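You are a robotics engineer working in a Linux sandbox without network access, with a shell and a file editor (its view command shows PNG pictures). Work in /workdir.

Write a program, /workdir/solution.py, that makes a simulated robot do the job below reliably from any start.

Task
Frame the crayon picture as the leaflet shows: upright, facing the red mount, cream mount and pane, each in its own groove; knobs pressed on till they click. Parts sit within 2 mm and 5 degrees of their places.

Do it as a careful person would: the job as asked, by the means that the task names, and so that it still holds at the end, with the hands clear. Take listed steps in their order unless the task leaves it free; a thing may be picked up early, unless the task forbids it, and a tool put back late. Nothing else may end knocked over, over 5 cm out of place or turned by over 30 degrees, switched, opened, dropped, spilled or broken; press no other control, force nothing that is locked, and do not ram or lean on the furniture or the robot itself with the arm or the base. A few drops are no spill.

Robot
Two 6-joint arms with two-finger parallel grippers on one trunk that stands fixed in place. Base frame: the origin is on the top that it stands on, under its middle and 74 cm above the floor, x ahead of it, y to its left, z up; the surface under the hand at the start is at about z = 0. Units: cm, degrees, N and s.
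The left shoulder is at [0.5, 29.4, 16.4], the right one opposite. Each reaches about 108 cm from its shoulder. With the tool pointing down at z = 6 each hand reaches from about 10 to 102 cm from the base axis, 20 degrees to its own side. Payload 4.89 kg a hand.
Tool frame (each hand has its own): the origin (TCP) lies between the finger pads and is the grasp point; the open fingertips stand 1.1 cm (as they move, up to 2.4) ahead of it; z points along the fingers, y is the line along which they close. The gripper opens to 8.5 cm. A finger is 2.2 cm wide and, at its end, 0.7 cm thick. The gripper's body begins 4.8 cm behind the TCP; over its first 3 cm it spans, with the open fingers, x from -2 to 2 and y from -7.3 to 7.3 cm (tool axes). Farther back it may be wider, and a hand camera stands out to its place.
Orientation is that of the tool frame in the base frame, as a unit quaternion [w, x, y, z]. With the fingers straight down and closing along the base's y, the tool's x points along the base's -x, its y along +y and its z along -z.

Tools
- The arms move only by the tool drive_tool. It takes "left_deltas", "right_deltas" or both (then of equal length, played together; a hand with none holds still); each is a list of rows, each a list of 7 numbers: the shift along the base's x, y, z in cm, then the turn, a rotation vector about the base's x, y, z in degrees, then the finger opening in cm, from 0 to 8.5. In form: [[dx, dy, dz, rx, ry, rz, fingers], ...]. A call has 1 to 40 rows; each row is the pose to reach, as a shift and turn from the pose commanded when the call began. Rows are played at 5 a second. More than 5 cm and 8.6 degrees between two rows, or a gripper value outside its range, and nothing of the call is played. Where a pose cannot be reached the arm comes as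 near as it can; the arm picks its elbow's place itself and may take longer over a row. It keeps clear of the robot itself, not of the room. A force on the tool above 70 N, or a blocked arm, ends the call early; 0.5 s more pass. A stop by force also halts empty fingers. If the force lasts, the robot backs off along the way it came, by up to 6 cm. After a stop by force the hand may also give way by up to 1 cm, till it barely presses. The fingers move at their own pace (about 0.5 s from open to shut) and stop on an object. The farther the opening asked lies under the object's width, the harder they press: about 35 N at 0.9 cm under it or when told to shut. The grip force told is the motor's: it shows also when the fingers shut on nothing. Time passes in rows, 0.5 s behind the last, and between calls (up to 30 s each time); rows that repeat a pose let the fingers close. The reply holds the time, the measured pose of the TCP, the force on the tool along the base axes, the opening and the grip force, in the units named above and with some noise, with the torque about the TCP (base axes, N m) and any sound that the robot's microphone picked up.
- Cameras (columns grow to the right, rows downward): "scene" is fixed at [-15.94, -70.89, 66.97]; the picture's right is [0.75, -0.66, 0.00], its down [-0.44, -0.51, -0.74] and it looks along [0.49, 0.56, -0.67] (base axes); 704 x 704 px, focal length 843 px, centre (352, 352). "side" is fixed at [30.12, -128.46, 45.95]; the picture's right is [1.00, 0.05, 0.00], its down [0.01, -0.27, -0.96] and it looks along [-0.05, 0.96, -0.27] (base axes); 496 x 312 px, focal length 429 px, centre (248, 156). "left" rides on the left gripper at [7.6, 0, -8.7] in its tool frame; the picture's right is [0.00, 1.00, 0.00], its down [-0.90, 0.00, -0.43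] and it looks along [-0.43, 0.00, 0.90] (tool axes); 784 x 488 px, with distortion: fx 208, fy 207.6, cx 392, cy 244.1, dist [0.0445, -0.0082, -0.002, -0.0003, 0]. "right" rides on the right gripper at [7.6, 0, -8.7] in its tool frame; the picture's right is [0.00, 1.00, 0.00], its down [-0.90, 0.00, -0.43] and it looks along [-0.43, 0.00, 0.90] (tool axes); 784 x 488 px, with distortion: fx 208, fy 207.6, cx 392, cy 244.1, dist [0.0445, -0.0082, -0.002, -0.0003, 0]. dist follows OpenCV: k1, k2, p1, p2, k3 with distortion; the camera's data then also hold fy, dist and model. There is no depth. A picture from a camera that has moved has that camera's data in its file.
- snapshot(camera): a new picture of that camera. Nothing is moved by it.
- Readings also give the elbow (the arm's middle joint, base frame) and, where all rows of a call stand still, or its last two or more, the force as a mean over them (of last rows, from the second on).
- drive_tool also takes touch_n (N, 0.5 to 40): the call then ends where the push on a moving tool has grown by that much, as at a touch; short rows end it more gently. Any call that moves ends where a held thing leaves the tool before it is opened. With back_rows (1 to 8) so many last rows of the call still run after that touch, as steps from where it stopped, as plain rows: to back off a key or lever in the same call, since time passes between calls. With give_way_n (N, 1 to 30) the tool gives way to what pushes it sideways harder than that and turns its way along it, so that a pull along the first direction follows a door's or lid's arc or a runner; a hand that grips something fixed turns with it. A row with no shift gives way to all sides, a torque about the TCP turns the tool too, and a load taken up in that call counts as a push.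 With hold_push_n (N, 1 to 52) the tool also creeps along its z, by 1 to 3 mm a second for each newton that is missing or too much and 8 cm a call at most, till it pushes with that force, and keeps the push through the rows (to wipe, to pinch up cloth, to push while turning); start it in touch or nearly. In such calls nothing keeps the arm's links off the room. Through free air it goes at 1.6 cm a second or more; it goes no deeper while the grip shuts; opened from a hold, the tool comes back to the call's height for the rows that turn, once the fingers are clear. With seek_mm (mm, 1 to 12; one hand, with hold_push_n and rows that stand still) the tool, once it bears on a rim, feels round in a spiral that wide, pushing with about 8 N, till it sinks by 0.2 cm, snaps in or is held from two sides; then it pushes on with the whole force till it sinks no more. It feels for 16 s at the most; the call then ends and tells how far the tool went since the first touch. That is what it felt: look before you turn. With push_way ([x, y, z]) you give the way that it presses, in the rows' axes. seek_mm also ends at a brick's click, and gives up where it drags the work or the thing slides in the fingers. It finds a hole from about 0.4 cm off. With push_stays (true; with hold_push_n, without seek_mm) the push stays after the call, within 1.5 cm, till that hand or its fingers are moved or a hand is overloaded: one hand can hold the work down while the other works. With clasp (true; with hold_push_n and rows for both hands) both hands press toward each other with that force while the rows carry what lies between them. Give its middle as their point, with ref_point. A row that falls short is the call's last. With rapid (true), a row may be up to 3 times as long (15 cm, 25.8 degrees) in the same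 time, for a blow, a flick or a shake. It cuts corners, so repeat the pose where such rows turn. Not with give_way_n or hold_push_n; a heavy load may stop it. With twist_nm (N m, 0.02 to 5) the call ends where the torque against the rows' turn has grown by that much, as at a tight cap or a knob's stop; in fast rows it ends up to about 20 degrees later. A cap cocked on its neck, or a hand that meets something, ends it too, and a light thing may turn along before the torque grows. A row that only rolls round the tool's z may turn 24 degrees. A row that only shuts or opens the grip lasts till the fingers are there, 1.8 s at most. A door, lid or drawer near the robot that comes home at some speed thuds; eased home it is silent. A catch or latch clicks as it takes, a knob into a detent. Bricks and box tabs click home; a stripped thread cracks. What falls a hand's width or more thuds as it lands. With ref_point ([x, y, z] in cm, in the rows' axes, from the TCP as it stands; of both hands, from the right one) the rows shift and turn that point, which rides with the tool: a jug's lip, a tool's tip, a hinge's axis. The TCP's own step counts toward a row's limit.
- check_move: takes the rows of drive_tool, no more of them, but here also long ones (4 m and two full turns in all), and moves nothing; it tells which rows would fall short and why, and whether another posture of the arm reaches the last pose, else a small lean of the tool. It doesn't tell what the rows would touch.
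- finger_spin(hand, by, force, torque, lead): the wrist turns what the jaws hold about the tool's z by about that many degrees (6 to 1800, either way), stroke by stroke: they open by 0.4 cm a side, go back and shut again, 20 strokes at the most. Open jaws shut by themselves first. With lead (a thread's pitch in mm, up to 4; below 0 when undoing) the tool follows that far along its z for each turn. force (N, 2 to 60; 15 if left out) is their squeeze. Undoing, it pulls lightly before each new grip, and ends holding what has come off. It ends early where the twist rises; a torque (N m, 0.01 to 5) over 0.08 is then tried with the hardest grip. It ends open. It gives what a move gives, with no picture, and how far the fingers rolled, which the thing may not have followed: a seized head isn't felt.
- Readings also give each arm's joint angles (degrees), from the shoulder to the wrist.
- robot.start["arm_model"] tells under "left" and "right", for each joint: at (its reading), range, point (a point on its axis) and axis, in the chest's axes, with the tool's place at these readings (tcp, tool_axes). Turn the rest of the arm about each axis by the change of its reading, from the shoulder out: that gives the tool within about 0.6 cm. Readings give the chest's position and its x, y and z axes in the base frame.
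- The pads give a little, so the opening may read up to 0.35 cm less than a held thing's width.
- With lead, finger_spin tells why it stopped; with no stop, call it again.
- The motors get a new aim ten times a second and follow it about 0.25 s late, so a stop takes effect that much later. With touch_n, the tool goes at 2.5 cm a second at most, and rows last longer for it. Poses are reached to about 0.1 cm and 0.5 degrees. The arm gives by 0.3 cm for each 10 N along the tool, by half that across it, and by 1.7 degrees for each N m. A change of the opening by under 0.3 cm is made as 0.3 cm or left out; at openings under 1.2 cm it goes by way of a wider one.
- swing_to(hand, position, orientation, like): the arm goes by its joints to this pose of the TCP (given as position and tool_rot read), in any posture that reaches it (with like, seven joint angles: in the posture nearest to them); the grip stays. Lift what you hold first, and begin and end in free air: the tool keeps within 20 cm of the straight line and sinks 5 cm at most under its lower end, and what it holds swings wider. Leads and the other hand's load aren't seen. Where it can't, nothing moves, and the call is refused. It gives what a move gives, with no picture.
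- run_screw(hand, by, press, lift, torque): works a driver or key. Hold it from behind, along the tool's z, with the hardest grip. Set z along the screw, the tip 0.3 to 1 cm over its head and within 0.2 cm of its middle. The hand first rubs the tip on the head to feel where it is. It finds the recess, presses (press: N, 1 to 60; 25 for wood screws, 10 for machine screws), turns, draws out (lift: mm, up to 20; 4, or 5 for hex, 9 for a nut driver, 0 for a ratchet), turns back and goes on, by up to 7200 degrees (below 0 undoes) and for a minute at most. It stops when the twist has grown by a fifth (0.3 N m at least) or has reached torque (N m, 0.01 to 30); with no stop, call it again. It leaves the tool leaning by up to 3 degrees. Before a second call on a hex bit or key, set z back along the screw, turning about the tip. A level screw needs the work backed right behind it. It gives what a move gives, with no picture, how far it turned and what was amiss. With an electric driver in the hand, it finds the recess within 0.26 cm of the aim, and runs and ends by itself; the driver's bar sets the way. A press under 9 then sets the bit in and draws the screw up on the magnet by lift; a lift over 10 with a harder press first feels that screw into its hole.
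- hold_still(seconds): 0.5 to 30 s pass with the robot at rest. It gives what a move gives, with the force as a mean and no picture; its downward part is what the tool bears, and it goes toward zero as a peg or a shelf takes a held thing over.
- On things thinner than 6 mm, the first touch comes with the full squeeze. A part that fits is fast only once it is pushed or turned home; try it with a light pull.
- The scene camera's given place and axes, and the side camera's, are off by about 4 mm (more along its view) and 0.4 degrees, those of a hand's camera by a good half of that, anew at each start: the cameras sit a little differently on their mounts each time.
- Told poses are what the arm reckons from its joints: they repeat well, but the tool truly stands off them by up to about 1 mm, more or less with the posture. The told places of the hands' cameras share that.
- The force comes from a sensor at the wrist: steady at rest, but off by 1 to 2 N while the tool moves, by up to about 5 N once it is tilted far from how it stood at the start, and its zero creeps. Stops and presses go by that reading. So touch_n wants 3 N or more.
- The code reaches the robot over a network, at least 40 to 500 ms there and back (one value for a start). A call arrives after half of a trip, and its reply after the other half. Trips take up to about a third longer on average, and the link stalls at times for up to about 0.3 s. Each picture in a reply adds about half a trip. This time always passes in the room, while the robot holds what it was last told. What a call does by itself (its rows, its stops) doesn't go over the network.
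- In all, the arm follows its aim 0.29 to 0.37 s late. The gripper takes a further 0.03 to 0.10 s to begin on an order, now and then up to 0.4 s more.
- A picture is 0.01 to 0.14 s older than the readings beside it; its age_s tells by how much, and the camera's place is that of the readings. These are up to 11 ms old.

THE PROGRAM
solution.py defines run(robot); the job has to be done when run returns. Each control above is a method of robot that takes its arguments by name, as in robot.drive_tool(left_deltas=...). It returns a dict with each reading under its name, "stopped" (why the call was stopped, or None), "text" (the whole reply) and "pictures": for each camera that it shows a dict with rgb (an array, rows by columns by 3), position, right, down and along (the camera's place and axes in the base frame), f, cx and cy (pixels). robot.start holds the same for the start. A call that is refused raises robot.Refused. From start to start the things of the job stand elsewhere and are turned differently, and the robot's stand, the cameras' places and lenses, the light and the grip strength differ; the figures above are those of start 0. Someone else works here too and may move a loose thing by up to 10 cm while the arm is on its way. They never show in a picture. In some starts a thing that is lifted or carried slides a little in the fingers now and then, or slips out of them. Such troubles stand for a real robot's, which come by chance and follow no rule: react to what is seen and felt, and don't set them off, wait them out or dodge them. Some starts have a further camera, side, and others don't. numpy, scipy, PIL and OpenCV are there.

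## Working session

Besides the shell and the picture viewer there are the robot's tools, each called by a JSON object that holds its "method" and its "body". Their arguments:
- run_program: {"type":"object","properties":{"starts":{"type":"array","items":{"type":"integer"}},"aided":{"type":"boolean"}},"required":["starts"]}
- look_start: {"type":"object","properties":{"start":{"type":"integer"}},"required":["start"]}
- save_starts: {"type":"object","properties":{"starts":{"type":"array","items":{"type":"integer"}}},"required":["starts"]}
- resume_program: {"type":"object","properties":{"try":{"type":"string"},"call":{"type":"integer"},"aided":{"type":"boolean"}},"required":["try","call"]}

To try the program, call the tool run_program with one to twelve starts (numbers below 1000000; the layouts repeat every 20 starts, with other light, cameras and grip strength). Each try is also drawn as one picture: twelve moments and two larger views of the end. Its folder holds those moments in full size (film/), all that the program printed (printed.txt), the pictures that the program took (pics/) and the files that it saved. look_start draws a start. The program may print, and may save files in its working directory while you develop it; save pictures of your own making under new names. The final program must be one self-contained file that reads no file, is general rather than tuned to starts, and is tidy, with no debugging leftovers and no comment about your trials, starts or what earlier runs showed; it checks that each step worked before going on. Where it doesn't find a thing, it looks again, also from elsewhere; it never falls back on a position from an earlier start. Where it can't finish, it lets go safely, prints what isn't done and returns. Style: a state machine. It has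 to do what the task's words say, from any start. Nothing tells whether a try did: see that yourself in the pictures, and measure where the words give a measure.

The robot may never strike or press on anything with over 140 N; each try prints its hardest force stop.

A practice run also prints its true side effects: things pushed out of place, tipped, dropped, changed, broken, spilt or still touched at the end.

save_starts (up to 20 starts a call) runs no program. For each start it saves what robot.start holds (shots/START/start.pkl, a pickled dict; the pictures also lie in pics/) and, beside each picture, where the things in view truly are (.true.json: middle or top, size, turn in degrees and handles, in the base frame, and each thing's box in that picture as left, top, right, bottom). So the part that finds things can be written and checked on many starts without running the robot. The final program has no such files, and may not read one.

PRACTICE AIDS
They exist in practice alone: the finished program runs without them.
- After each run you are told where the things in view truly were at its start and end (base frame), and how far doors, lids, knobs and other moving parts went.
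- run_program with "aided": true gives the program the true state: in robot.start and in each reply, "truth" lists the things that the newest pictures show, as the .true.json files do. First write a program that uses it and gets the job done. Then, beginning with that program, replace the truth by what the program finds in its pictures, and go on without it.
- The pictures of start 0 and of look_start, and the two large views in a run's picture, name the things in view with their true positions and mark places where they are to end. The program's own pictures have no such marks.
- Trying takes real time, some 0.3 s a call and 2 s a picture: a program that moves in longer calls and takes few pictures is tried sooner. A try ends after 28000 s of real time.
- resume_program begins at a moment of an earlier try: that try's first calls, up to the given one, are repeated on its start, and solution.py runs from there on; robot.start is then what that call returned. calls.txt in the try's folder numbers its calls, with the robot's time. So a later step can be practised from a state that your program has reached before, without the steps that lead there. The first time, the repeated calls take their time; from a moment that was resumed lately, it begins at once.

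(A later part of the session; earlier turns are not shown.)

```bash
cd /workdir && cat src/g_scout.py
```

```text
# --------------------------------------------------------------------------
# Keeping track of the things
# --------------------------------------------------------------------------

LEVEL = np.array([1, 1, 0, 0, 0, 0.0])
TURNED = np.array([0, 0, 0, 0, 0, 1.0])
POSTURE_ERROR = np.array([0.08, 0.08, 0.08, 0.1, 0.1, 0.1])
OVERVIEWS = (((42, 32, 38, 0), (38, 8, 38, 0)), ((36, 24, 42, 0), (46, 14, 36, -40)), ((48, 34, 44, 25), (32, 4, 42, 0)))


class Lost(Trouble):
    """A thing is not where it was last seen."""

    def __init__(self, thing):
        super().__init__(f"the {thing.name} is not where it was")
        self.thing = thing


def face_points(heights, half=6.0):
    return grid(np.linspace(-half, half, 9), 0, heights)


class Scout:
    """Looks for the things with the hands' cameras."""

    def __init__(self, rig):
        self.rig, self.rounds = rig, 0

    def overview(self):
        """Pictures of the whole table, from other places each time."""
        rig, views = self.rig, []
        for hand in HANDS:
            if not rig.things:
                rig.lift(hand, max(38 - rig.tool(hand)[2, 3], 0), 4)
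            rig.park(hand)
        for hand, side in zip(HANDS, (1, -1)):
            for x, y, z, yaw in OVERVIEWS[self.rounds % len(OVERVIEWS)]:
                rig.travel(hand, hand_pose((x, side * y, z), side * yaw))
                views.append(rig.look(hand))
                views[-1].offset.expect(POSTURE_ERROR)
            rig.park(hand)
        self.rounds += 1
        return views

    def look_at(self, hand, points, facings, distance):
        """A list with a picture of the points from about one of the facings, if the hand can get there."""
        if not self.rig.travel_to_any(hand, self.rig.vantages(hand, points, facings, distance)):
            return []
        view = self.rig.look(hand)
        view.offset.expect(POSTURE_ERROR)
        return [view]

    def fit(self, thing, views, sigma, spread):
        """Fit a thing where it was or, if clearly better, within spread; returns a score from 0 to 1."""
        things, starts, fits = self.rig.things, [thing.pose], []
        search(thing, views, things, spread)
        for start, bonus in zip(starts + [thing.pose], (0.04, 0)):
            thing.pose = start
            thing.expect(sigma)
            fits.append((refine([thing], views, things)[0] + bonus, thing.pose, start))
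        _, thing.pose, thing.guess = max(fits, key=lambda fit: fit[0])
        return refine([thing], views, things, (0.8,))[0] * min(2 * looks_right(thing, views, things), 1)

    def track(self, thing, views, sigma, spread, least=0.4):
        """Bring a thing's pose up to date."""
        before = thing.pose
        if self.fit(thing, views, sigma, spread) < least:
            thing.pose = before
            raise Lost(thing)

    def sightings(self, name, top, yaws, count, rest=np.eye(4)):
        """Things of one shape anywhere on the table, as pairs of a score and the thing, best first."""
        found = [Thing(name, pose) for pose in top.candidates(SHAPES[name], rest, yaws, count)]
        scores = [self.fit(thing, top.views, LEVEL + 3 * TURNED, LEVEL + 4 * TURNED) for thing in found]
        return sorted(((s, t) for s, t in zip(scores, found) if s > 0.42), key=lambda pair: -pair[0])

    def survey(self):
        """Find the foot, the leaflet and the two boards with what they bear."""
        self.rig.things = []
        top = TopView(self.overview())
        found = {name: self.sightings(name, top, np.arange(*span, 3), count) for name, span, count in
                 (("foot", (0, 180), 3), ("leaflet", (-45, 46), 2), ("board", (0, 180), 6))}
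        for name, sightings in found.items():
            if not sightings:
                raise Trouble(f"no {name} is to be seen")
        boards = [(score, Thing("board", board.pose @ turn(z=yaw))) for score, board in found["board"] for yaw in (0, 180)]

        def cradled(board):
            return [Thing(name, pose, board) for name, pose in CRADLES]

        def slotted(board):
            return [Thing("pane", pose, board) for pose in SLOTS]

        def parts_score(score, board):
            return score * np.mean([looks_right(part, top.views, []) for part in cradled(board)])

        def sheets_score(score, board):
            for sheet in (sheets := slotted(board)):
                sheet.expect((0.2, 0.1, 0, 3, 0, 0))
            return score * np.mean(refine(sheets, top.views, []))

        parts_board = max(boards, key=lambda pair: parts_score(*pair))[1]
        boards = [pair for pair in boards if np.linalg.norm(gap(pair[1].pose, parts_board.pose)[:3]) > 22]
        if not boards:
            raise Trouble("only one board is to be seen")
        sheet_board = max(boards, key=lambda pair: sheets_score(*pair))[1]
        self.rig.things = [found["foot"][0][1], found["leaflet"][0][1], parts_board, sheet_board,
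                           *cradled(parts_board), *slotted(sheet_board)]

    def calibrate(self, hand, foot):
        """Find how a camera sits on its hand, from pictures of the foot at several turns and heights."""
        rig, views = self.rig, []
        side = np.sign(rig.shoulders[hand][1])
        rig.park(OTHER[hand], [rig.posture(hand, hand_pose(foot.pose[:3, 3] + (0, 0, 20), 0))])
        for yaw, height in ((80, 22), (0, 12), (-90, 24), (-160, 14)):
            goals = [hand_pose((*foot.pose[:2, 3], height + rise), side * yaw) @ shift(x=-4) for rise in (0, 4, 8, 13)]
            if rig.travel_to_any(hand, goals):
                views.append(rig.look(hand))
        if len(views) < 3:
            raise Trouble("the foot cannot be looked at from enough sides")
        for view in views:
            view.offset.expect(POSTURE_ERROR / 2)
        mount = rig.mounts[hand]
        mount.pose = CAMERA_MOUNT
        mount.expect((0.3, 0.3, 0.3, 0.4, 0.4, 0.4))
        fitted = [thing for thing in rig.things if thing.name in ("foot", "board")]
        for thing in fitted:
            thing.expect((0.5, 0.5, 0.03, 0, 0, 1))
        refine(fitted, views, rig.things, (4, 3, 2, 1.2, 0.8))
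        mount.expect(np.zeros(6))
        if min(Trace(view, foot, rig.things, 6).support() for view in views) < 0.4:
            raise Lost(foot)

    def name_sheets(self, sheets):
        """Tell the four sheets apart by their looks, and give each the picture's facing."""
        rig, board, views = self.rig, sheets[0].parent, []
        hand = "left" if board.pose[1, 3] > 0 else "right"
        corners = carry(board.pose, grid((-8.5, 8.5), (-10.5, 8.1), 12))
        for side in (1, -1):
            views += self.look_at(hand, corners, [board.pose[:3, :3] @ (0, side, 1.1)], 24)
        if not views:
            raise Trouble("the sheets cannot be looked at")
        self.track(board, views, 0.5 * LEVEL + TURNED, LEVEL + 2 * TURNED)
        for sheet in sheets:
            self.track(sheet, views, (0.2, 0.1, 0.04, 2, 0, 0.5), (0.3, 0.2, 0, 5, 0, 0), least=0.25)

        def share(colour, sheet, points, seen=views):
            return colour_share(colour, sheet, points, seen, []) or 0.0

        def drawing(sheet, side):
            """Sky on the upper part of one face; a face that is not seen counts as neither way."""
            seen = [v for v in views if side * inverse(v.seen(sheet))[1, 3] > 4]
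            return share("sky", sheet, face_points((9.5, 10.2, 10.9)), seen) if seen else 0.2

        def framed(sheet):
            window = Thing("cream mount", sheet.pose, board)
            window.shape = Shape(window.shape.lines)
            return support(window, [Trace(view, window, [], 6) for view in views])

        scores = [(1 - share("wood", s, face_points((3, 4.5, 6))) + max(drawing(s, 1), drawing(s, -1)) - framed(s),
                   3 * share("red", s, face_points(11.4)), 2 * framed(s), 0) for s in sheets]
        names = max(itertools.permutations(range(4)), key=lambda order: sum(s[i] for s, i in zip(scores, order)))
        picture = sheets[names.index(0)]
        facing = 0 if drawing(picture, 1) > drawing(picture, -1) else 180
        for sheet, index in zip(sheets, names):
            sheet.name, sheet.shape, sheet.pose = SHEETS[index], SHAPES[SHEETS[index]], sheet.pose @ turn(z=facing)
```

```bash
cd /workdir && cat src/h_job.py; cat devsrc/log.py; cat lg.sh; cat dev.py; cat build.py
```

```text
# --------------------------------------------------------------------------
# The job
# --------------------------------------------------------------------------

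@dataclass
class Handling:
    """How one kind of part is taken and put in. Heights count from the part's seat."""
    hand: str        # the hand that suits it best
    width: float     # between the finger pads
    hold: float      # height on the part of the fingers' lowest corner
    leans: tuple     # leans of the wrist to choose from
    yaws: tuple      # turns of the part, or of the hand on it, that come to the same
    hover: float     # height at which it is measured and aimed
    entry: float     # height at which it enters its opening
    push: float      # force that takes it home
    play: tuple      # how far it may sit from where the hand meant to have it


POST = Handling("right", 3.6, 10.6, (0, 10, 20), (0, 180), 3.2, SOCKET_DEPTH, 15, (0.15, 0.03, 0.08, 0.2, 1, 0.4))
SHEET = Handling("left", 0.2, SHEET_TOP - 1.4, (0, 10, 20, 28, 35, 42), (0, 180), 16.4,
                 POST_TOP - SOCKET_DEPTH - 0.05, 4, (0.4, 0.03, 0.2, 0.5, 1.5, 0.5))
RAIL = Handling("right", 3.6, 0.0, (0, 10, 20), (0, 180), 4.4, PEG_TOP - POST_TOP, 12, (0.2, 0.03, 0.1, 0.4, 1, 0.4))
KNOB = Handling("right", 2.2, 0.25, (0, 10, 20), tuple(range(0, 360, 30)), 3.0, PEG_TOP - POST_TOP - RAIL_TOP, 36,
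                (0.12, 0.04, 0.08, 0, 0, 0))
HANDLING = {"post": POST, "rail": RAIL, "knob": KNOB, **dict.fromkeys(SHEETS, SHEET)}

FOOT_SIGMA, FOOT_SPREAD = (0.3, 0.3, 0.08, 0.05, 0.05, 0.7), (0.7, 0.7, 0, 0, 0, 2)
SEATED_SIGMA = (0.05, 0.05, 0.03, 0.15, 0.15, 0.5)
SLIDES = np.array([1, 0, 1, 0, 1, 0])
MOST_TROUBLES = 7


class State(Enum):
    SURVEY, CALIBRATE, IDENTIFY, PLAN, APPROACH, GRASP, CARRY, ALIGN, INSERT, RELEASE, VERIFY, RECOVER, \
        INSPECT, RETIRE, DONE = range(15)


def grasp_pose(handling, lean):
    """The tool's pose on a part, closing along the part's y, with the pads' ends over its middle."""
    tip, angle = fingertip(handling.width), np.radians(lean)
    height = handling.hold + 1.1 * abs(np.sin(angle))
    return hand_pose((0, 0, height), 0, lean) @ shift(z=-tip) @ shift(x=0)


def release_height(name):
    """A sheet is let go above its neighbour, which leaves no room for a finger."""
    return SHEET_TOP - SHEET.hold + 0.2 if name in SHEETS[1:] else 0.0


class Job:
    """The state machine: each state is a method that returns the next state."""

    def __init__(self, robot):
        self.rig = Rig(robot)
        self.scout = Scout(self.rig)
        self.foot = self.part = self.hand = self.grasp_on_part = self.trouble = None
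        self.mounted, self.front, self.spin, self.troubles = [], 1, 0, 0

    def run(self):
        state = State.SURVEY
        while state is not State.DONE:
            try:
                state = getattr(self, state.name.lower())()
            except (Trouble, self.rig.robot.Refused) as trouble:
                print(f"{state.name.lower()}: {trouble}")
                self.trouble, state = trouble, State.DONE if state is State.RETIRE else State.RECOVER

    # Where the parts belong

    def seat(self, index, spin, front):
        """The pose on the foot of the part with that place in the order."""
        name = ORDER[index]
        if name == "post":
            return turn(z=180 * index) @ shift(-SOCKET_X, 0, FOOT_TOP - SOCKET_DEPTH)
        first, second = (post.pose for post in self.mounted[:2])
        if name == "knob":
            peg = carry((first, second)[index % 2], (PEG_X, 0, POST_TOP + RAIL_TOP))
            return flat(*peg, spin)
        x, y, z = (PEG_X, 0, POST_TOP) if name == "rail" else (0.4, front * GROOVES[SHEETS.index(name)], POST_TOP)
        start, end = carry(first, (x, y, z)), carry(second, (x, -y, z))
        middle, yaw = (start + end) / 2, np.degrees(np.arctan2(*(end - start)[1::-1]))
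        return flat(*middle[:2], middle[2] if name == "rail" else GROOVE_END, yaw + spin)

    def tool_over_seat(self, height):
        """The tool's pose that has the held part at a height over its seat."""
        seat = self.foot.pose @ self.seat(len(self.mounted), self.spin, self.front)
        return shift(z=height) @ seat @ inverse(self.part.pose)

    def height(self):
        """How far the held part is over its seat."""
        return self.rig.tool(self.hand)[2, 3] - self.tool_over_seat(0)[2, 3]

    def handling(self):
        return HANDLING[self.part.name]

    # Finding everything

    def survey(self):
        self.scout.survey()
        self.foot = self.rig.things[0]
        return State.CALIBRATE

    def calibrate(self):
        for hand in HANDS[::-1]:
            self.scout.calibrate(hand, self.foot)
        return State.IDENTIFY

    def identify(self):
        self.rig.park("right")
        self.scout.name_sheets([thing for thing in self.rig.things if thing.name in SHEETS])
        return State.PLAN

    # Taking a part

    def plan(self):
        """Choose the next part, and a grasp that is clear both where it lies and where it goes."""
        rig, index = self.rig, len(self.mounted)
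        if index == len(ORDER):
            return State.INSPECT
        name, handling = ORDER[index], HANDLING[ORDER[index]]
        spins = {"post": (0,), "knob": handling.yaws}.get(name, (0, 180))
        toward_robot = 0 if self.foot.pose[0, 1] < 0 else 180
        usual = toward_robot if name == "picture" else 0 if self.front > 0 else 180
        parts = [thing for thing in rig.things if thing.name == name and thing not in self.mounted]
        leans = sorted({sign * lean for lean in handling.leans for sign in (1, -1)})

        def spare(hand, tool, part, rises):
            rooms = [rig.clearance(hand, shift(z=rise) @ tool, handling.width + 2.4, None, working_on=part) for rise in rises]
            return min(rooms) if abs(rig.posture(hand, tool).roll) < 165 else -99

        options = []
        for hand, part, yaw, lean in itertools.product(HANDS, parts, handling.yaws, leans):
            cost = 30 * (hand != handling.hand) + abs(lean) + 4 * (lean < 0) + 3 * (name == "post" and yaw == 0)
            if options and cost > min(option[0] for option in options):
                continue
            grasp = turn(z=yaw) @ grasp_pose(handling, lean)
            room = spare(hand, part.world() @ grasp, part, (0, 5))
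            for spin in spins if room > 0 else ():
                front = (1 if spin == 0 else -1) if name == "picture" else self.front
                tool = self.foot.pose @ self.seat(index, spin, front) @ grasp
                least = min(room, spare(hand, tool, part, (release_height(name), handling.hover)), 1.5)
                rolls = sum(abs(rig.posture(hand, pose).roll) for pose in (part.world() @ grasp, tool))
                if least > 0:
                    total = cost + 6 * (1.5 - least) + rolls / 60 + 12 * (name in SHEETS and spin != usual)
                    options.append((total, hand, part, grasp, spin, front))
        if not options:
            raise Trouble(f"there is no clear grasp for the {name}")
        _, self.hand, self.part, self.grasp_on_part, self.spin, self.front = min(options, key=lambda option: option[0])
        if name == "knob":
            own_turn = turn(z=split_pose(self.grasp_on_part)[5])
            self.part.pose, self.grasp_on_part = self.part.pose @ own_turn, inverse(own_turn) @ self.grasp_on_part
            self.spin += yaw_of(own_turn)
        return State.APPROACH

    def approach(self):
        """Come down around the part, looking at it on the way."""
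        rig, hand, part, handling = self.rig, self.hand, self.part, self.handling()
        seat = self.foot.pose @ self.seat(len(self.mounted), self.spin, self.front)
        rig.park(OTHER[hand], [rig.posture(hand, pose @ self.grasp_on_part) for pose in (part.world(), seat)])
        over = max(box[1, 2] for box in part.shape.bulk) - handling.hold + 2.0
        if not rig.travel(hand, shift(z=over) @ part.world() @ self.grasp_on_part, handling.width + 2.4):
            raise Trouble(f"there is no clear way to the {part.name}")
        views = [rig.look(hand)]
        if part.parent:
            self.scout.track(part.parent, views, 0.5 * LEVEL + TURNED, LEVEL + 2 * TURNED)
        sigma, spread = {"post": ((0.2, 0.2, 0.05, 0.3, 0.3, 2), (0.5, 0.5, 0, 0, 0, 5)),
                         "rail": ((0.3, 0.2, 0.05, 0, 0.1, 1), (0.8, 0.5, 0, 0, 0, 3)),
                         "knob": ((0.3, 0.3, 0.03, 0, 0, 0), (0.8, 0.8, 0, 0, 0, 0))
                         }.get(part.name, ((0.1, 0.1, 0.03, 2, 0, 0.7), (0, 0.3, 0, 4, 0, 1.5)))
        self.scout.track(part, views, sigma, spread, least=0.3)
        rig.straight(hand, shift(z=over) @ part.world() @ self.grasp_on_part)
        if rig.straight(hand, part.world() @ self.grasp_on_part, 0.5, touch_n=5):
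            raise Trouble(f"the fingers met something at the {part.name}")
        views[0].offset.expect(POSTURE_ERROR / 3)
        views.append(rig.look(hand))
        part.expect(sigma)
        refine([part], views, rig.things)
        if Trace(views[-1], part, rig.things, 6).support() < 0.25:
            raise Lost(part)
        rig.settle(hand, part.world() @ self.grasp_on_part)
        return State.GRASP

    def grasp(self):
        rig, hand, part = self.rig, self.hand, self.part
        rig.set_grip(hand, max(self.handling().width + 0.5, 1.2))
        rig.set_grip(hand, 0)
        part.pose, part.parent = inverse(self.grasp_on_part), hand
        part.pivot = shift(z=self.handling().hold + 1)
        self.check_hold()
        if rig.lift(hand, 2.0, 0.4, touch_n=15) or rig.lift(hand, 2.5):
            raise Trouble(f"the {part.name} did not come free")
        return State.CARRY

    def check_hold(self):
        width, opening = self.handling().width, self.rig.opening(self.hand)
        if not width - 0.45 < opening < width + 0.25:
            raise Trouble(f"the fingers do not have the {self.part.name}")

    # Putting it in

    def carry(self):
        """Bring the part over its seat, and the other hand's camera beside it."""
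        rig, hand, handling = self.rig, self.hand, self.handling()
        if not rig.travel(hand, self.tool_over_seat(handling.hover)):
            raise Trouble(f"there is no clear way for the {self.part.name}")
        self.check_hold()
        seat = self.tool_over_seat(0) @ self.part.pose
        points = {"post": grid(0, 0, (1.6, 9)), "rail": grid((-10.6, 10.6), 0, (0, 4)),
                  "knob": grid(0, 0, (0, 4))}.get(self.part.name, grid((-9, 9), 0, (12, 19)))
        ways = grid((-0.8, 0.8), (-0.6, 0.6), 0.6) if handling is KNOB else grid(0, (-1, 1), 0.7)
        postures = [rig.posture(hand, self.tool_over_seat(height), handling.width + 2.4)
                    for height in np.linspace(0, handling.hover + 3, 4)]
        keep_off = np.vstack([rig.others(OTHER[hand])] + [np.vstack([p.spheres, p.pads]) for p in postures])
        vantages = rig.vantages(OTHER[hand], carry(seat, points), ways @ seat[:3, :3].T, 20, keep_off)
        rig.travel_to_any(OTHER[hand], vantages)
        return State.ALIGN

    def both_views(self):
        views = [self.rig.look(hand) for hand in (self.hand, OTHER[self.hand])]
        views[1].offset.expect(2 * POSTURE_ERROR)
        return views

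    def measure(self):
        """Fit the frame and the held part to a picture of each camera."""
        rig, part, views = self.rig, self.part, self.both_views()
        self.scout.track(self.foot, views, FOOT_SIGMA, FOOT_SPREAD)
        play = np.array(self.handling().play)
        meant = inverse(self.grasp_on_part) @ part.pivot
        part.pose = meant @ nudge(gap(meant, part.pose @ part.pivot) * SLIDES) @ inverse(part.pivot)
        self.scout.track(part, views, play, 5 * play * SLIDES, least=0.3)
        near = [thing for thing in self.mounted if thing.name not in SHEETS]
        for thing in near:
            thing.expect(SEATED_SIGMA)
        refine([self.foot, part] + near, views, rig.things)

    def align(self):
        """Steer the part onto the line of its seat, and down that line to just short of its opening."""
        rig, hand, handling = self.rig, self.hand, self.handling()
        for _ in range(4):
            self.measure()
            goal = self.tool_over_seat(handling.hover)
            off = gap(rig.tool(hand) @ self.part.pose, goal @ self.part.pose)
            if np.linalg.norm(off[:3]) < 0.4 and np.linalg.norm(off[3:]) < 1.2:
                break
            rig.straight(hand, goal)
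        rig.settle(hand, goal, self.part.pose[:3, 3])
        goal = self.tool_over_seat(handling.entry + 0.4)
        if rig.lower(hand, self.height() - handling.entry - 0.4, 0.25, 3):
            raise Trouble(f"the {self.part.name} touched something on its way down")
        rig.settle(hand, goal, self.part.pose[:3, 3])
        return State.INSERT

    def insert(self):
        rig, hand, handling = self.rig, self.hand, self.handling()
        light = min(handling.push, 12)
        touched = rig.lower(hand, self.height() - handling.entry + 0.9, 0.08, light)
        if not touched and handling is not KNOB:
            touched = rig.lower(hand, self.height() - release_height(self.part.name) - 0.3, 0.3, light)
        if touched and self.height() > handling.entry - 0.35 or touched and handling is SHEET:
            raise Trouble(f"the {self.part.name} did not go in")
        if release_height(self.part.name):
            rig.lower(hand, self.height() - release_height(self.part.name), 0.15, light)
        else:
            rig.lower(hand, self.height() + 0.3 + 0.045 * handling.push, 0.08, handling.push)
        return State.RELEASE

    def release(self):
        rig, hand, part = self.rig, self.hand, self.part
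        rig.set_grip(hand, self.handling().width + 1.6)
        part.pose, part.parent = self.seat(len(self.mounted), self.spin, self.front), self.foot
        part.pivot = np.eye(4)
        rig.lift(hand, max(box[1, 2] for box in part.shape.bulk) - self.handling().hold + 3.5)
        return State.VERIFY

    def verify(self):
        rig, part, views = self.rig, self.part, self.both_views()
        self.scout.track(self.foot, views, FOOT_SIGMA, FOOT_SPREAD)
        seat = part.pose
        sigma = np.array([0.15, 0.15, 0.3, 0.5, 0.5, 1]) * ((1, 1, 1, 0, 0, 0) if part.name == "knob" else 1)
        self.scout.track(part, views, sigma, (0, 0, 1.0, 0, 0, 0), least=0.25)
        off = gap(seat, part.pose)
        if np.linalg.norm(off[:3]) > 0.5 or np.linalg.norm(off[3:]) > 4:
            raise Trouble(f"the {part.name} is not in its place")
        self.mounted.append(part)
        self.troubles = 0
        return State.PLAN

    # Trouble, and the end

    def recover(self):
        return State.RETIRE

    def inspect(self):
        return State.RETIRE

    def retire(self):
        for hand in HANDS:
            self.rig.park(hand)
        return State.DONE


def run(robot):
    Job(robot).run()
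import pickle, time as _time, copy as _copy, traceback as _tb
np.set_printoptions(precision=2,suppress=True,linewidth=200)
_L=open('log.txt','w'); _VIEWS=[]; _FITS=[]; _JOB=[None]
def _log(*a):
    t=_JOB[0].rig.reading['time_s'] if _JOB[0] else 0
    print('%6.1f'%t,*a,file=_L,flush=True)
def _six(p): return np.r_[p[:3,3],rotvec(p[:3,:3])]
def _wrap(cls,name,after=None,before=None):
    f=getattr(cls,name)
    def g(self,*a,**k):
        b=before(self,*a,**k) if before else None
        r=f(self,*a,**k)
        if after: after(self,r,b,*a,**k)
        return r
    setattr(cls,name,g)
def _state(name):
    f=getattr(Job,name)
    def g(self):
        _log('==',name.upper(),self.part.name if self.part else '',self.hand or '','call',_N[0],'cpu %.0f'%_time.process_time())
        try: return f(self)
        except Trouble as e: _log('!! TROUBLE',e); raise
    setattr(Job,name,g)
for _s in State:
    if _s.name!='DONE': _state(_s.name.lower())
def _looked(self,v,b,hand):
    v.id=len(_VIEWS); v.call=_N[0]
    _VIEWS.append(({'png':cv2.imencode('.png',v.rgb.astype(np.uint8))[1],'f':v.focal[0],'fy':v.focal[1],'cx':v.centre[0]+.5,'cy':v.centre[1]+.5,'dist':v.dist},hand,v.tools,v.openings))
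_wrap(Rig,'look',_looked)
def _snap(views,things,fitted):
    al=list(things)+[t for t in fitted if t not in things]
    for t in list(al):
        if isinstance(t.parent,Thing) and t.parent not in al: al.append(t.parent)
    return dict(views=[(v.id,v.offset.pose.copy(),v.mount.pose.copy()) for v in views],
        things=[(t.name,t.pose.copy(),al.index(t.parent) if isinstance(t.parent,Thing) else t.parent,t.pivot.copy()) for t in al],fitted=[al.index(t) for t in fitted])
_refine=refine; _QUIET=[False]
def refine(fitted,views,things,*a,**k):
    before=[t.pose.copy() for t in fitted]
    r=_refine(fitted,views,things,*a,**k)
    if things and not _QUIET[0]:
        _FITS.append(_snap(views,things,fitted))
        if len(fitted)>1: _log('  joint#%d'%(len(_FITS)-1),[v.id for v in views],' | '.join('%s %.2f %s'%(t.name,s,gap(b@t.pivot,t.pose@t.pivot)) for t,s,b in zip(fitted,r,before)),'off',_six(views[-1].offset.pose))
    return r
def _fitted(self,r,b,thing,views,*a,**k):
    if self.rig.things: _log('  fit#%d'%(len(_FITS)-1),thing.name,[v.id for v in views],'%.2f'%r,'moved',gap(b@thing.pivot,thing.pose@thing.pivot))
_wrap(Scout,'fit',_fitted,lambda self,t,*a,**k:t.pose.copy())
def _drove(self,r,b,hand,poses,grip=None,**o):
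    tx=self.reading['text']; snd=[l for l in tx.split('\n') if 'sound' in l.lower() or 'microph' in l.lower() or 'heard' in l.lower()]
    if o or r or snd or len(poses)==3 and grip is not None:
        j=_JOB[0]; h='rel %s'%gap(j.tool_over_seat(0)@j.part.pose,self.tool(hand)@j.part.pose) if j.part is not None and j.part.parent==hand else 'miss %s'%gap(poses[-1],self.tool(hand))
        _log('  drive',hand,o,h,'F',self.force(hand),'open %.2f'%self.opening(hand),'STOP '+str(r)[:90] if r else '',snd or '')
_wrap(Rig,'drive',_drove)
_wrap(Job,'plan',lambda s,r,b:s.part and _log('  plan',s.hand,s.part.name,'grasp',split_pose(s.grasp_on_part),'spin',s.spin,'front',s.front))
_wrap(Scout,'calibrate',lambda s,r,b,h,f:_log('  mount',h,gap(CAMERA_MOUNT,s.rig.mounts[h].pose),'foot',_six(f.pose)))
_wrap(Scout,'survey',lambda s,r,b:_log('  found',[(t.name,_six(t.pose)[[0,1,5]].round(1).tolist()) for t in s.rig.things[:4]]))
_wrap(Scout,'name_sheets',lambda s,r,b,sh:_log('  sheets',[(t.name,_six(t.pose)[[0,1,5]].round(1).tolist()) for t in sh]))
_N=[0]
class _Count:
    def __init__(s,r): s.r=r; s.start=r.start; s.Refused=r.Refused; s.T=open('texts.txt','w')
    def __getattr__(s,n):
        f=getattr(s.r,n)
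        def g(**k):
            _N[0]+=1; o=f(**k)
            if n!='snapshot': print(_N[0],n,{a:b for a,b in k.items() if 'deltas' not in a},o['text'],file=s.T,flush=True)
            return o
        return g
def run(robot):
    job=_JOB[0]=Job(_Count(robot))
    try: job.run()
    except Exception: _log(_tb.format_exc()); raise
    finally:
        pickle.dump((_VIEWS,_FITS),open('fits.pkl','wb'))
        print('mounted',len(job.mounted))
#!/bin/bash
# usage: lg.sh run [from-regex] [to-regex]
d=$(ls -d /workdir/runs/*$1 | tail -1)
sed -n "/${2:-SURVEY}/,/${3:-NOTHING}/p" $d/log.txt | grep -v "drive.*{} miss" | sed 's/  */ /g; s/\[ /[/g; s/-0\. /0 /g; s/0\. /0 /g; s/STOP stopped in row/STOP/; s/ hand): the force on the tool changed by as much as was asked.*/) touch/' | cut -c1-${W:-190}
import pickle,glob,json,os
src=''.join(open(f).read() for f in sorted(glob.glob('/workdir/src/*.py')))
open('/workdir/tmp/all.py','w').write(src)
exec(compile(src,'/workdir/tmp/all.py','exec'))
np.set_printoptions(precision=3,suppress=True,linewidth=200)
def camT(c):
    M=np.c_[c['right'],c['down'],c['along']]
    return rigid(c['position'],Rotation.from_matrix(M).as_matrix())
def qT(p,q): return rigid(p,Rotation.from_quat([q[1],q[2],q[3],q[0]]).as_matrix())
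def overlay(view,fitted,things=(),scale=2,crop=None,width=1.5):
    im=cv2.resize(view.rgb[...,::-1].astype(np.uint8),None,fx=scale,fy=scale,interpolation=cv2.INTER_CUBIC)
    pts=[]
    for th in fitted:
        t=Trace(view,th,things,6)
        if not len(t.points): continue
        a,w=t.match(width)
        for o,n,ww in zip(t.origin,t.normal,w):
            p=(o+0.5)*scale-0.5; d=np.array([n[1],-n[0]])*scale*0.8
            cv2.line(im,tuple(((p-d)*16).astype(int).tolist()),tuple(((p+d)*16).astype(int).tolist()),(0,255,0) if ww>0.4 else (0,0,255),1,cv2.LINE_AA,4)
        pts.append(t.origin)
    if crop=='auto' and pts:
        P=np.vstack(pts); lo=np.maximum(P.min(0)-15,0).astype(int); hi=(P.max(0)+15).astype(int); crop=(*lo,*hi)
    if crop is not None and crop!='auto': im=im[int(crop[1]*scale):int(crop[3]*scale),int(crop[0]*scale):int(crop[2]*scale)]
    return im
def tile(ims,cols,out='/workdir/tmp/a.png',size=None):
    if size:
        ims=[cv2.resize(i,None,fx=min(size[0]/i.shape[1],size[1]/i.shape[0]),fy=min(size[0]/i.shape[1],size[1]/i.shape[0]),interpolation=cv2.INTER_AREA) for i in ims]
    H=max(i.shape[0] for i in ims);W=max(i.shape[1] for i in ims)
    ims=[cv2.copyMakeBorder(i,0,H-i.shape[0],0,W-i.shape[1],0) for i in ims]
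    while len(ims)%cols: ims.append(np.zeros_like(ims[0]))
    cv2.imwrite(out,np.vstack([np.hstack(ims[r:r+cols]) for r in range(0,len(ims),cols)]))
def fitdims(make,x0,things_of,views,iters=6,width=1.0,others=()):
    """joint fit of shape dimensions (numeric) and poses"""
    x=np.array(x0,float)
    for it in range(iters):
        sh=make(x)
        for t in things_of: t.shape=sh
        refine(things_of,views,list(things_of)+list(others),(width,))
        unk=list(things_of)+[v.offset for v in views]+list({id(v.mount):v.mount for v in views}.values())
        unk=[u for u in unk if u.sigma.any()]
        sig=np.concatenate([u.sigma for u in unk]); free=sig>0
        J=[];A=[];W=[]
        for v in views:
            for th in things_of:
                th.shape=sh
                t=Trace(v,th,list(things_of)+list(others),6)
                if not len(t.points): continue
                eye=inverse(v.seen(th))[:3,3]
                E=sh.edges(eye); e=E[t.edge]; al=np.linalg.norm(t.points-e[:,0],axis=1)/np.linalg.norm(e[:,1]-e[:,0],axis=1)
                cols=[]
                for k in range(len(x)):
                    x2=x.copy();x2[k]+=1e-5;E2=make(x2).edges(eye)
                    if len(E2)!=len(E): cols.append(np.zeros(len(al)));continue
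                    e2=E2[t.edge];p2=e2[:,0]+(e2[:,1]-e2[:,0])*al[:,None]
                    c=np.sum((v.pixels(carry(v.seen(th),p2))-t.origin)*t.normal,1)*1e5
                    cols.append(np.where(np.abs(c)<500,c,0))
                a,w=t.match(width)
                J.append(np.c_[t.slopes(unk)[:,free],np.array(cols).T]);A.append(a);W.append(w*t.weight/0.49)
        J=np.vstack(J);A=np.concatenate(A);W=np.concatenate(W)
        off=np.r_[np.concatenate([gap(u.guess,u.pose) for u in unk])[free],np.zeros(len(x))]
        pr=np.r_[sig[free]**-2,np.full(len(x),10.)]
        N=J.T@(J*W[:,None])+np.diag(pr); st=np.linalg.solve(N,J.T@(W*A)-off*pr)
        x+=st[-len(x):]; s=np.zeros(len(sig)); s[free]=st[:-len(x)]
        for u,o in zip(unk,s.reshape(-1,6)): u.pose=u.pose@nudge(o)
    print('dims',x,'sd',np.sqrt(np.diag(np.linalg.inv(N)))[-len(x):],'rms',np.sqrt(np.average(A**2,weights=W)))
    return x
def truth_things(T):
    out=[]
    for t in T:
        n,c,y=t['name'],t['centre'],t['yaw']; z=t['foot_top_z'][0]
        if 'foot' in n: out.append(Thing('foot',flat(c[0],c[1],0,y)))
        elif 'post' in n: out.append(Thing('post',flat(c[0],c[1],z,y)))
        elif 'rail' in n: out.append(Thing('rail',flat(c[0],c[1],z,y)))
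        elif 'knob' in n: out.append(Thing('knob',flat(c[0],c[1],z,y)))
        elif 'board' in n: out.append(Thing('board',flat(c[0],c[1],0,y)))
        elif 'leaflet' in n: out.append(Thing('leaflet',flat(c[0],c[1],0,y+90)@shift(-9.65)))
        else:
            k='red mount' if 'red' in n else 'cream mount' if 'cream' in n else 'pane' if 'pane' in n else 'picture'
            out.append(Thing(k,flat(*c,y)@turn(x=-t['tilt'])@shift(z=-6.04)))
    return out
def load_start(i):
    s=pickle.load(open(f'/workdir/shots/{i}/start.pkl','rb')); T={}
    for f in sorted(glob.glob(f'/workdir/shots/{i}/pics/*.true.json')):
        for t in json.load(open(f))['things']: T[(t['name'],tuple(t['centre']))]=t
    tools={h:qT(s[h+'_position'],s[h+'_tool_rot']) for h in HANDS}
    V={h:View(s['pictures'][h],h,tools,{h:8.5 for h in HANDS},Unknown(CAMERA_MOUNT)) for h in HANDS}
    return s,truth_things(T.values()),V
def load_views(d):
    out,truth=pickle.load(open(d+'/views.pkl','rb'))
    m={h:Unknown(CAMERA_MOUNT) for h in HANDS}
    n=int(d.split('start')[-1])%20
    return [View(p,h,t,o,m[h]) for p,h,t,o in out],load_start(n)[1]

class Run:
    def __init__(s,d):
        s.d=d if '/' in d else glob.glob('/workdir/runs/*'+d)[-1]
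        s.V,s.F=pickle.load(open(s.d+'/fits.pkl','rb'))
    def view(s,i,off=None,mount=CAMERA_MOUNT):
        p,h,t,o=s.V[i]; p=dict(p); p['rgb']=cv2.imdecode(p['png'],1)
        v=View(p,h,t,o,Unknown(mount)); v.id=i
        if off is not None: v.offset=Unknown(off)
        return v
    def fit(s,k):
        f=s.F[k]; V=[s.view(*v) for v in f['views']]
        T=[Thing(n,p) for n,p,_,_ in f['things']]
        for t,(_,_,par,piv) in zip(T,f['things']): t.parent=T[par] if isinstance(par,int) else par; t.pivot=piv
        return V,T,[T[i] for i in f['fitted']]
    def show(s,ks,scale=2,crop='auto',cols=2,size=(780,490)):
        ims=[]
        for k in ks:
            V,T,Fi=s.fit(k); ims+=[overlay(v,Fi,T,scale,crop) for v in V]
        tile(ims,cols,size=size)
import glob,sys
src=''.join(open(f).read() for f in sorted(glob.glob('/workdir/src/*.py')))
for f in sys.argv[1:]: src+='\n\n'+open('/workdir/devsrc/'+f+'.py').read()
compile(src,'solution.py','exec')
open('/workdir/solution.py','w').write(src)
print(len(src.splitlines()),'lines')
```

```bash
cd /workdir && for r in 014_start40 014_start42 014_start43; do echo "=== $r"; ./lg.sh $r | tail -22; done; grep -n "heard" runs/014_start45/texts.txt runs/01*/texts.txt | cut -c1-150
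```

```text
=== 014_start40
 55.0 mount right [-0.21 0.13 0.48 0.14 0.03 0 ] foot [29.94 -5.32 0 0 0 0.32]
 78.5 joint#1 [8, 9, 10, 11] foot 0.80 [-0.16 0 -0.01 0 0 0.04] | board 0.88 [-0.02 -0.12 0.02 0 0 0.23] | board 0.84 [0.02 -0.2 -0.01 0 0 0.01] off [-0.02 0.04 -0.03 0.04 0.03 0.02]
 78.5 mount left [0.09 -0.08 -0.07 0.06 -0.22 -0.05] foot [29.77 -5.32 -0.01 0 0 0.36]
 78.5 == IDENTIFY call 33 cpu 17
 91.3 fit#4 board [12, 13] 0.75 moved [0.1 -0.01 0 0 0 0.04]
 91.3 fit#7 pane [12, 13] 0.76 moved [-0.04 0.04 -0.03 -3.09 0 0.01]
 91.3 fit#10 pane [12, 13] 0.83 moved [-0.02 0.1 -0.04 -2.42 0 -0.03]
 91.3 fit#13 pane [12, 13] 0.72 moved [0 -0.02 -0.03 -3.17 0 -0.03]
 91.3 fit#16 pane [12, 13] 0.89 moved [0 -0.07 -0.06 -3.81 0 -0.03]
 91.3 sheets [('cream mount', [-0.0, -10.5, -179.9]), ('picture', [-0.0, -4.2, 179.9]), ('pane', [-0.0, 1.9, 179.9]), ('red mount', [-0.0, 8.0, 179.9])]
 91.3 == PLAN call 38 cpu 19
 91.3 plan right post grasp [0 0 12.9 0 0 180 ] spin 0 front 1
 91.3 == APPROACH post right call 38 cpu 19
 100.7 fit#19 board [14] 0.93 moved [0 0.13 0 0 0 -0.19]
 100.7 fit#22 post [14] 0.84 moved [0.01 0 0 0 0 0.01]
 107.9 drive right {'touch_n': 5} miss [0.02 -0.02 0.05 0.23 0.26 -0.22] F [-0.1 -0.6 0.6] open 5.99 
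 109.9 == GRASP post right call 45 cpu 20
 116.4 drive right {'touch_n': 15} rel [14.15 -29.8 1.44 0 -0.38 -84.52] F [0 -0.2 -0.5] open 3.61 
 118.4 == CARRY post right call 49 cpu 20
 122.8 !! TROUBLE the fingers do not have the post
 122.8 == RECOVER post right call 50 cpu 20
 122.8 == RETIRE post right call 50 cpu 20
=== 014_start42
 354.7 joint#90 [34, 35] foot 0.79 [-0.01 -0.01 0 0 0 -0.02] | red mount 0.84 [-0.01 0 0.08 0.16 0.05 0.01] | post 0.79 [-0.01 0 0 0.01 -0.03 0.08] | post 0.73 [0 0.01 0 -0.01 0.01 0.05] off
 364.1 drive left {'touch_n': 3} rel [0.02 -0.1 12.67 -0.16 0.02 -0.09] F [0 -0.3 0.2] open 0.20 
 365.5 == INSERT red mount left call 141 cpu 32
 370.2 drive left {'touch_n': 4} rel [-0.01 -0.01 11.44 -0.16 0.02 -0.09] F [0.1 -0.3 0.6] open 0.20 
 377.9 drive left {'touch_n': 4} rel [0.02 -0.03 1.93 -0.16 0.02 -0.09] F [-0.4 -0.7 0.9] open 0.20 
 379.7 drive left {'touch_n': 4} rel [0 -0.03 1.53 -0.16 0.02 -0.09] F [-0.1 -0.5 1.1] open 0.20 
 379.7 == RELEASE red mount left call 144 cpu 32
 381.8 drive left {} rel [0 -0.03 1.53 -0.16 0.02 -0.09] F [-0.1 -0.2 1. ] open 1.80 
 384.2 == VERIFY red mount left call 146 cpu 32
 384.2 fit#93 foot [36, 37] 0.82 moved [0.01 -0.03 0.01 0 0 0.01]
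 384.2 fit#96 red mount [36, 37] 0.84 moved [0 -0.04 -0.15 0.23 -0.13 0.04]
 384.2 == PLAN red mount left call 148 cpu 33
 384.2 plan right cream mount grasp [-0.42 0 13.24 0 -10 0 ] spin 0 front 1
 384.2 == APPROACH cream mount right call 148 cpu 33
 396.6 fit#99 board [38] 0.91 moved [-0.08 0.01 0 0 0 0.11]
 396.6 fit#102 cream mount [38] 0.78 moved [0 -0.02 0 0.18 0 0.08]
 402.1 drive right {'touch_n': 5} miss [0 -0.02 -0.04 -0.32 0.31 -0.22] F [0.5 0.7 0.1] open 2.60 
 402.1 == GRASP cream mount right call 154 cpu 34
 409.7 drive right {'touch_n': 15} rel [33.74 0.32 -0.02 3.13 -0.27 -21.62] F [0.7 0.2 -0.2] open 0.00 STOP 8 (right hand): the held thing left the tool; the commanded pose is now the 
 409.7 !! TROUBLE the cream mount did not come free
 409.7 == RECOVER cream mount right call 157 cpu 34
 409.7 == RETIRE cream mount right call 157 cpu 34
=== 014_start43
 158.2 == VERIFY post right call 60 cpu 25
 158.2 fit#33 foot [18, 19] 0.69 moved [0.03 0.01 -0.01 -0.01 0 0.08]
 158.2 fit#36 post [18, 19] 0.78 moved [0.01 -0.03 -0.02 -0.04 -0.05 -0.37]
 158.2 == PLAN post right call 62 cpu 26
 158.2 plan right post grasp [0 0 12.9 0 0 180 ] spin 0 front 1
 158.2 == APPROACH post right call 62 cpu 26
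 171.3 fit#39 board [20] 0.87 moved [-0.01 -0.05 0 0 0 0.16]
 171.3 fit#42 post [20] 0.84 moved [0.02 0.01 -0.02 0.05 0.03 -0.29]
 178.3 drive right {'touch_n': 5} miss [0.02 0.02 0.07 0.29 -0.28 -0.42] F [-0.2 0.1 0 ] open 6.05 
 180.3 == GRASP post right call 70 cpu 27
 186.8 drive right {'touch_n': 15} rel [53.59 8.5 1.35 0.47 0.34 10.04] F [0.1 0.1 -0.9] open 3.61 
 188.7 == CARRY post right call 74 cpu 27
 202.8 == ALIGN post right call 76 cpu 28
 202.8 fit#46 foot [22, 23] 0.72 moved [0 0 -0.04 0 0 -0.07]
 202.8 fit#49 post [22, 23] 0.65 moved [0.07 -0.01 -0.06 -0.38 -0.6 -0.15]
 202.8 joint#50 [22, 23] foot 0.71 [0 0 0 0 0 -0.01] | post 0.67 [0.08 0 -0.14 -0.02 0.42 0.05] | post 0.00 [0 0 0 0 0 0.] off [0.06 0.05 0.04 0.06 -0.03 0.07]
 209.7 drive right {'touch_n': 3} rel [-0.01 0.02 1.85 -0.25 -0.18 -0.04] F [0 -0.1 -0.4] open 3.61 
 209.7 == INSERT post right call 81 cpu 29
 213.2 drive right {'touch_n': 12} rel [-0.02 0.08 1.43 -0.09 -0.18 -0.04] F [0.2 -0.3 1.4] open 3.61 STOP 14 (right) touch
 213.2 !! TROUBLE the post did not go in
 213.2 == RECOVER post right call 82 cpu 29
 213.2 == RETIRE post right call 82 cpu 29
runs/014_start45/texts.txt:3898:heard: snap
runs/014_start45/texts.txt:3898:heard: snap
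```

```bash
cd /workdir && ./lg.sh 014_start45 "APPROACH knob" | head -80; sed -n 3875,3900p runs/014_start45/texts.txt | cut -c1-250
```

```text
 489.5 == APPROACH knob right call 219 cpu 50
 502.2 fit#173 board [60] 0.92 moved [0.01 0 0 0 0 -0.1 ]
 502.2 fit#176 knob [60] 0.83 moved [0.04 0.01 0 0 0 0 ]
 506.7 drive right {'touch_n': 5} miss [0.03 -0.01 -0.04 0.27 -0.18 0.17] F [-0.5 -0.4 1.1] open 4.64 
 506.7 == GRASP knob right call 225 cpu 51
 512.9 drive right {'touch_n': 15} rel [-29.48 -23.31 -12.66 -0.29 -0.09 -27.42] F [-0.4 -0.4 -0.1] open 2.16 
 514.7 == CARRY knob right call 229 cpu 51
 525.4 == ALIGN knob right call 231 cpu 51
 525.4 fit#180 foot [62, 63] 0.86 moved [-0.05 0.05 -0.03 0 0 0 ]
 525.4 fit#183 knob [62, 63] 0.67 moved [-0.02 0 0.02 0 0 0 ]
 525.4 joint#184 [62, 63] foot 0.86 [0.01 -0.01 -0.01 0.01 0 0 ] | knob 0.75 [-0.01 0.01 0.03 0 0 0 ] | post 0.75 [0 -0.05 0 0.06 0.01 -0.01] | post 0.77 [-0.04 0.01 -0.01 -0.05 -0.03 0.27] 
 530.0 drive right {'touch_n': 3} rel [0.02 0 1.59 0.12 -0.05 0.1 ] F [-0.2 0.3 0 ] open 2.16 
 530.0 == INSERT knob right call 235 cpu 52
 534.4 drive right {'touch_n': 12} rel [0.03 0 0.32 0.12 -0.05 0.1 ] F [-0.9 -0.5 0.2] open 2.16 
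 540.8 drive right {'touch_n': 36} rel [0.21 0.04 -0.19 0.07 -0.15 0.1 ] F [-1.1 0.3 3. ] open 2.16 STOP 29 (right) touch
 540.8 == RELEASE knob right call 237 cpu 52
 542.5 drive right {} rel [0.2 0.03 -0.21 0.07 -0.15 0.1 ] F [-0.3 0.5 0.8] open 3.80 
 544.7 == VERIFY knob right call 239 cpu 52
 544.7 fit#187 foot [64, 65] 0.86 moved [0 0.01 0 0 0 -0.01]
 544.7 fit#190 knob [64, 65] 0.76 moved [0.04 -0.08 0.23 0 0 0 ]
 544.7 == PLAN knob right call 241 cpu 53
 544.7 plan right knob grasp [0.42 0 2.81 0 10 0 ] spin 300.0 front 1
 544.7 == APPROACH knob right call 241 cpu 54
 556.4 fit#193 board [66] 0.93 moved [-0.03 -0.01 0 0 0 0.04]
 556.4 fit#196 knob [66] 0.73 moved [0.02 0 0 0 0 0 ]
 560.9 drive right {'touch_n': 5} miss [0 0.01 0.04 0.18 0.13 0.25] F [-1.3 -0.5 0.3] open 4.60 
 560.9 == GRASP knob right call 247 cpu 55
 567.1 drive right {'touch_n': 15} rel [-8.01 -25.38 -12.66 -0.21 0.13 2.58] F [-1.3 -0.4 -1.1] open 2.16 
 568.9 == CARRY knob right call 251 cpu 55
 576.3 == ALIGN knob right call 253 cpu 55
 576.3 fit#200 foot [68, 69] 0.83 moved [0.06 -0.01 -0.03 0 0 -0.06]
 576.3 fit#203 knob [68, 69] 0.72 moved [0.04 0.01 0.02 0 0 0 ]
 576.3 joint#204 [68, 69] foot 0.83 [-0.01 0 -0.04 -0.02 0 -0.04] | knob 0.68 [0 -0.01 0.01 0 0 0 ] | post 0.76 [-0.04 -0.01 0 0.01 -0.07 -0.12] | post 0.82 [-0.01 0.01 0 -0.01 0.01 0.05] | 
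 584.5 drive right {'touch_n': 3} rel [0.03 0.02 1.54 0.13 0.04 -0.06] F [-1.4 -0.5 -1. ] open 2.16 
 584.5 == INSERT knob right call 260 cpu 56
 588.6 drive right {'touch_n': 12} rel [0.02 0.02 0.32 0.13 0.04 -0.06] F [-1.1 -0.4 -0.5] open 2.16 
 594.2 drive right {'touch_n': 36} rel [0.16 0.03 -0.19 0.21 -0.79 -0.07] F [0 -0.6 2. ] open 2.16 STOP 24 (right) touch
 594.2 == RELEASE knob right call 262 cpu 56
 595.9 drive right {} rel [0.06 0.03 -0.2 0.31 -0.23 -0.07] F [-1. -0.2 0.2] open 3.80 
 598.1 == VERIFY knob right call 264 cpu 56
 598.1 fit#207 foot [70, 71] 0.83 moved [0.02 0.03 -0.01 0 0 0.04]
 598.1 fit#210 knob [70, 71] 0.83 moved [0.01 0.01 0.16 0 0 0 ]
 598.1 == PLAN knob right call 266 cpu 57
 598.1 plan right knob grasp [0.42 0 2.81 0 10 0 ] spin 300.0 front 1
 598.1 == INSPECT knob right call 266 cpu 57
 598.1 == RETIRE knob right call 266 cpu 57
right joints allow a turn about the tool's z of: [160.0, -180.0]
chest position: [-0.01, -0.0, 16.39]
chest axes: [[1.0, 0.0, 0.0], [0.0, 1.0, 0.0], [0.0, 0.0, 1.0]]
262 drive_tool {'touch_n': 36} time_s: 594.2
left_position: [37.08, -4.89, 17.89]
left_tool_rot: [-0.299, -0.016, 0.913, -0.277]
left_ft_force: [2.2, -1.3, 0.4]
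left_wrist_torque: [0.21, 0.1, -0.19]
left_grip_width: 1.8
left_grasp_force: 0.0
left_joint angles: [24.1, 15.1, 0.0, 104.7, 97.2, 46.4, 17.0]
left_elbow: [15.79, 36.78, 57.39]
right_position: [26.44, -12.47, 18.95]
right_tool_rot: [-0.079, -0.181, 0.98, -0.013]
right_ft_force: [0.0, -0.6, 2.0]
right_wrist_torque: [0.15, -0.29, 0.02]
right_grip_width: 2.16
right_grasp_force: 23.2
right_joint angles: [31.9, -13.6, 0.0, 123.4, 100.9, 88.0, 10.8]
right_elbow: [-2.8, -46.69, 57.7]
right joints allow a turn about the tool's z of: [160.0, -180.0]
chest position: [-0.01, -0.0, 16.39]
chest axes: [[1.0, 0.0, 0.0], [0.0, 1.0, 0.0], [0.0, 0.0, 1.0]]
heard: snap
stopped in row 24 (right hand): the force on the tool changed by as much as was asked; the commanded pose now lies on the row's line, as far along as the tool got
263 drive_tool {} time_s: 595.9
```

```bash
cd /workdir && grep -n -A22 "^4[6-9] \|^50 " runs/014_start40/texts.txt | grep -E "drive_tool|right_(pos|ft|wrist|grip|grasp)|stop|heard" | cut -c1-200; echo; grep -n -A24 "^15[4-7] " runs/014_start42/texts.txt | grep -E "drive_tool|right_(pos|ft|wrist|grip|grasp)|stop|heard" | cut -c1-200; ls runs/014_start40 runs/014_start40/film; cat runs/014_start40/printed.txt
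```

```text
581:46 drive_tool {} time_s: 111.9
591-right_position: [35.1, -35.03, 13.53]
593-right_ft_force: [-0.2, -0.2, 0.6]
595-right_wrist_torque: [0.01, -0.02, -0.02]
596-right_grip_width: 4.12
597-right_grasp_force: 0.1
603:47 drive_tool {} time_s: 113.8
613-right_position: [35.1, -35.03, 13.54]
615-right_ft_force: [-0.1, -0.4, 0.6]
617-right_wrist_torque: [0.05, -0.03, -0.02]
618-right_grip_width: 3.61
619-right_grasp_force: 25.9
625:48 drive_tool {'touch_n': 15} time_s: 116.4
634-right_position: [35.05, -35.03, 15.53]
636-right_ft_force: [0.0, -0.2, -0.5]
637-right_wrist_torque: [0.04, -0.01, -0.04]
638-right_grip_width: 3.61
639-right_grasp_force: 25.9
645:49 drive_tool {} time_s: 118.4
654-right_position: [35.02, -35.01, 18.05]
656-right_ft_force: [0.3, -0.3, -0.5]
657-right_wrist_torque: [0.05, 0.03, -0.02]
658-right_grip_width: 3.61
659-right_grasp_force: 25.2
665:50 drive_tool {} time_s: 122.8
674-right_position: [20.77, -5.32, 17.24]
676-right_ft_force: [-0.2, -0.2, -0.5]
677-right_wrist_torque: [0.01, -0.01, -0.02]
678-right_grip_width: 0.81
679-right_grasp_force: 25.5
685-51 drive_tool {} time_s: 124.4

2308:155 drive_tool {} time_s: 404.9
2318-right_position: [22.85, 43.81, 13.9]
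2320-right_ft_force: [0.7, 0.7, 0.1]
2322-right_wrist_torque: [-0.09, 0.1, 0.03]
2323-right_grip_width: 1.2
2324-right_grasp_force: 0.1
2330:156 drive_tool {} time_s: 406.9
2340-right_position: [22.85, 43.81, 13.91]
2342-right_ft_force: [0.9, 0.6, 0.2]
2344-right_wrist_torque: [-0.06, 0.11, -0.07]
2345-right_grip_width: 0.2
2346-right_grasp_force: 30.9
2352:157 drive_tool {'touch_n': 15} time_s: 409.7
2361-right_position: [22.84, 43.79, 15.87]
2363-right_ft_force: [0.7, 0.2, -0.2]
2364-right_wrist_torque: [-0.01, 0.1, 0.02]
2365-right_grip_width: 0.0
2366-right_grasp_force: 28.0
2372-stopped in row 8 (right hand): the held thing left the tool; the commanded pose is now the measured one
2373-158 drive_tool {} time_s: 411.3
runs/014_start40:
calls.txt
film
film.png
fits.pkl
log.txt
pics
printed.txt
solution.py
texts.txt

runs/014_start40/film:
00_0s.png
01_10s.png
02_18s.png
03_39s.png
04_55s.png
05_66s.png
06_75s.png
07_91s.png
08_103s.png
09_116s.png
10_123s.png
11_133s.png
carry: the fingers do not have the post
mounted 0
```

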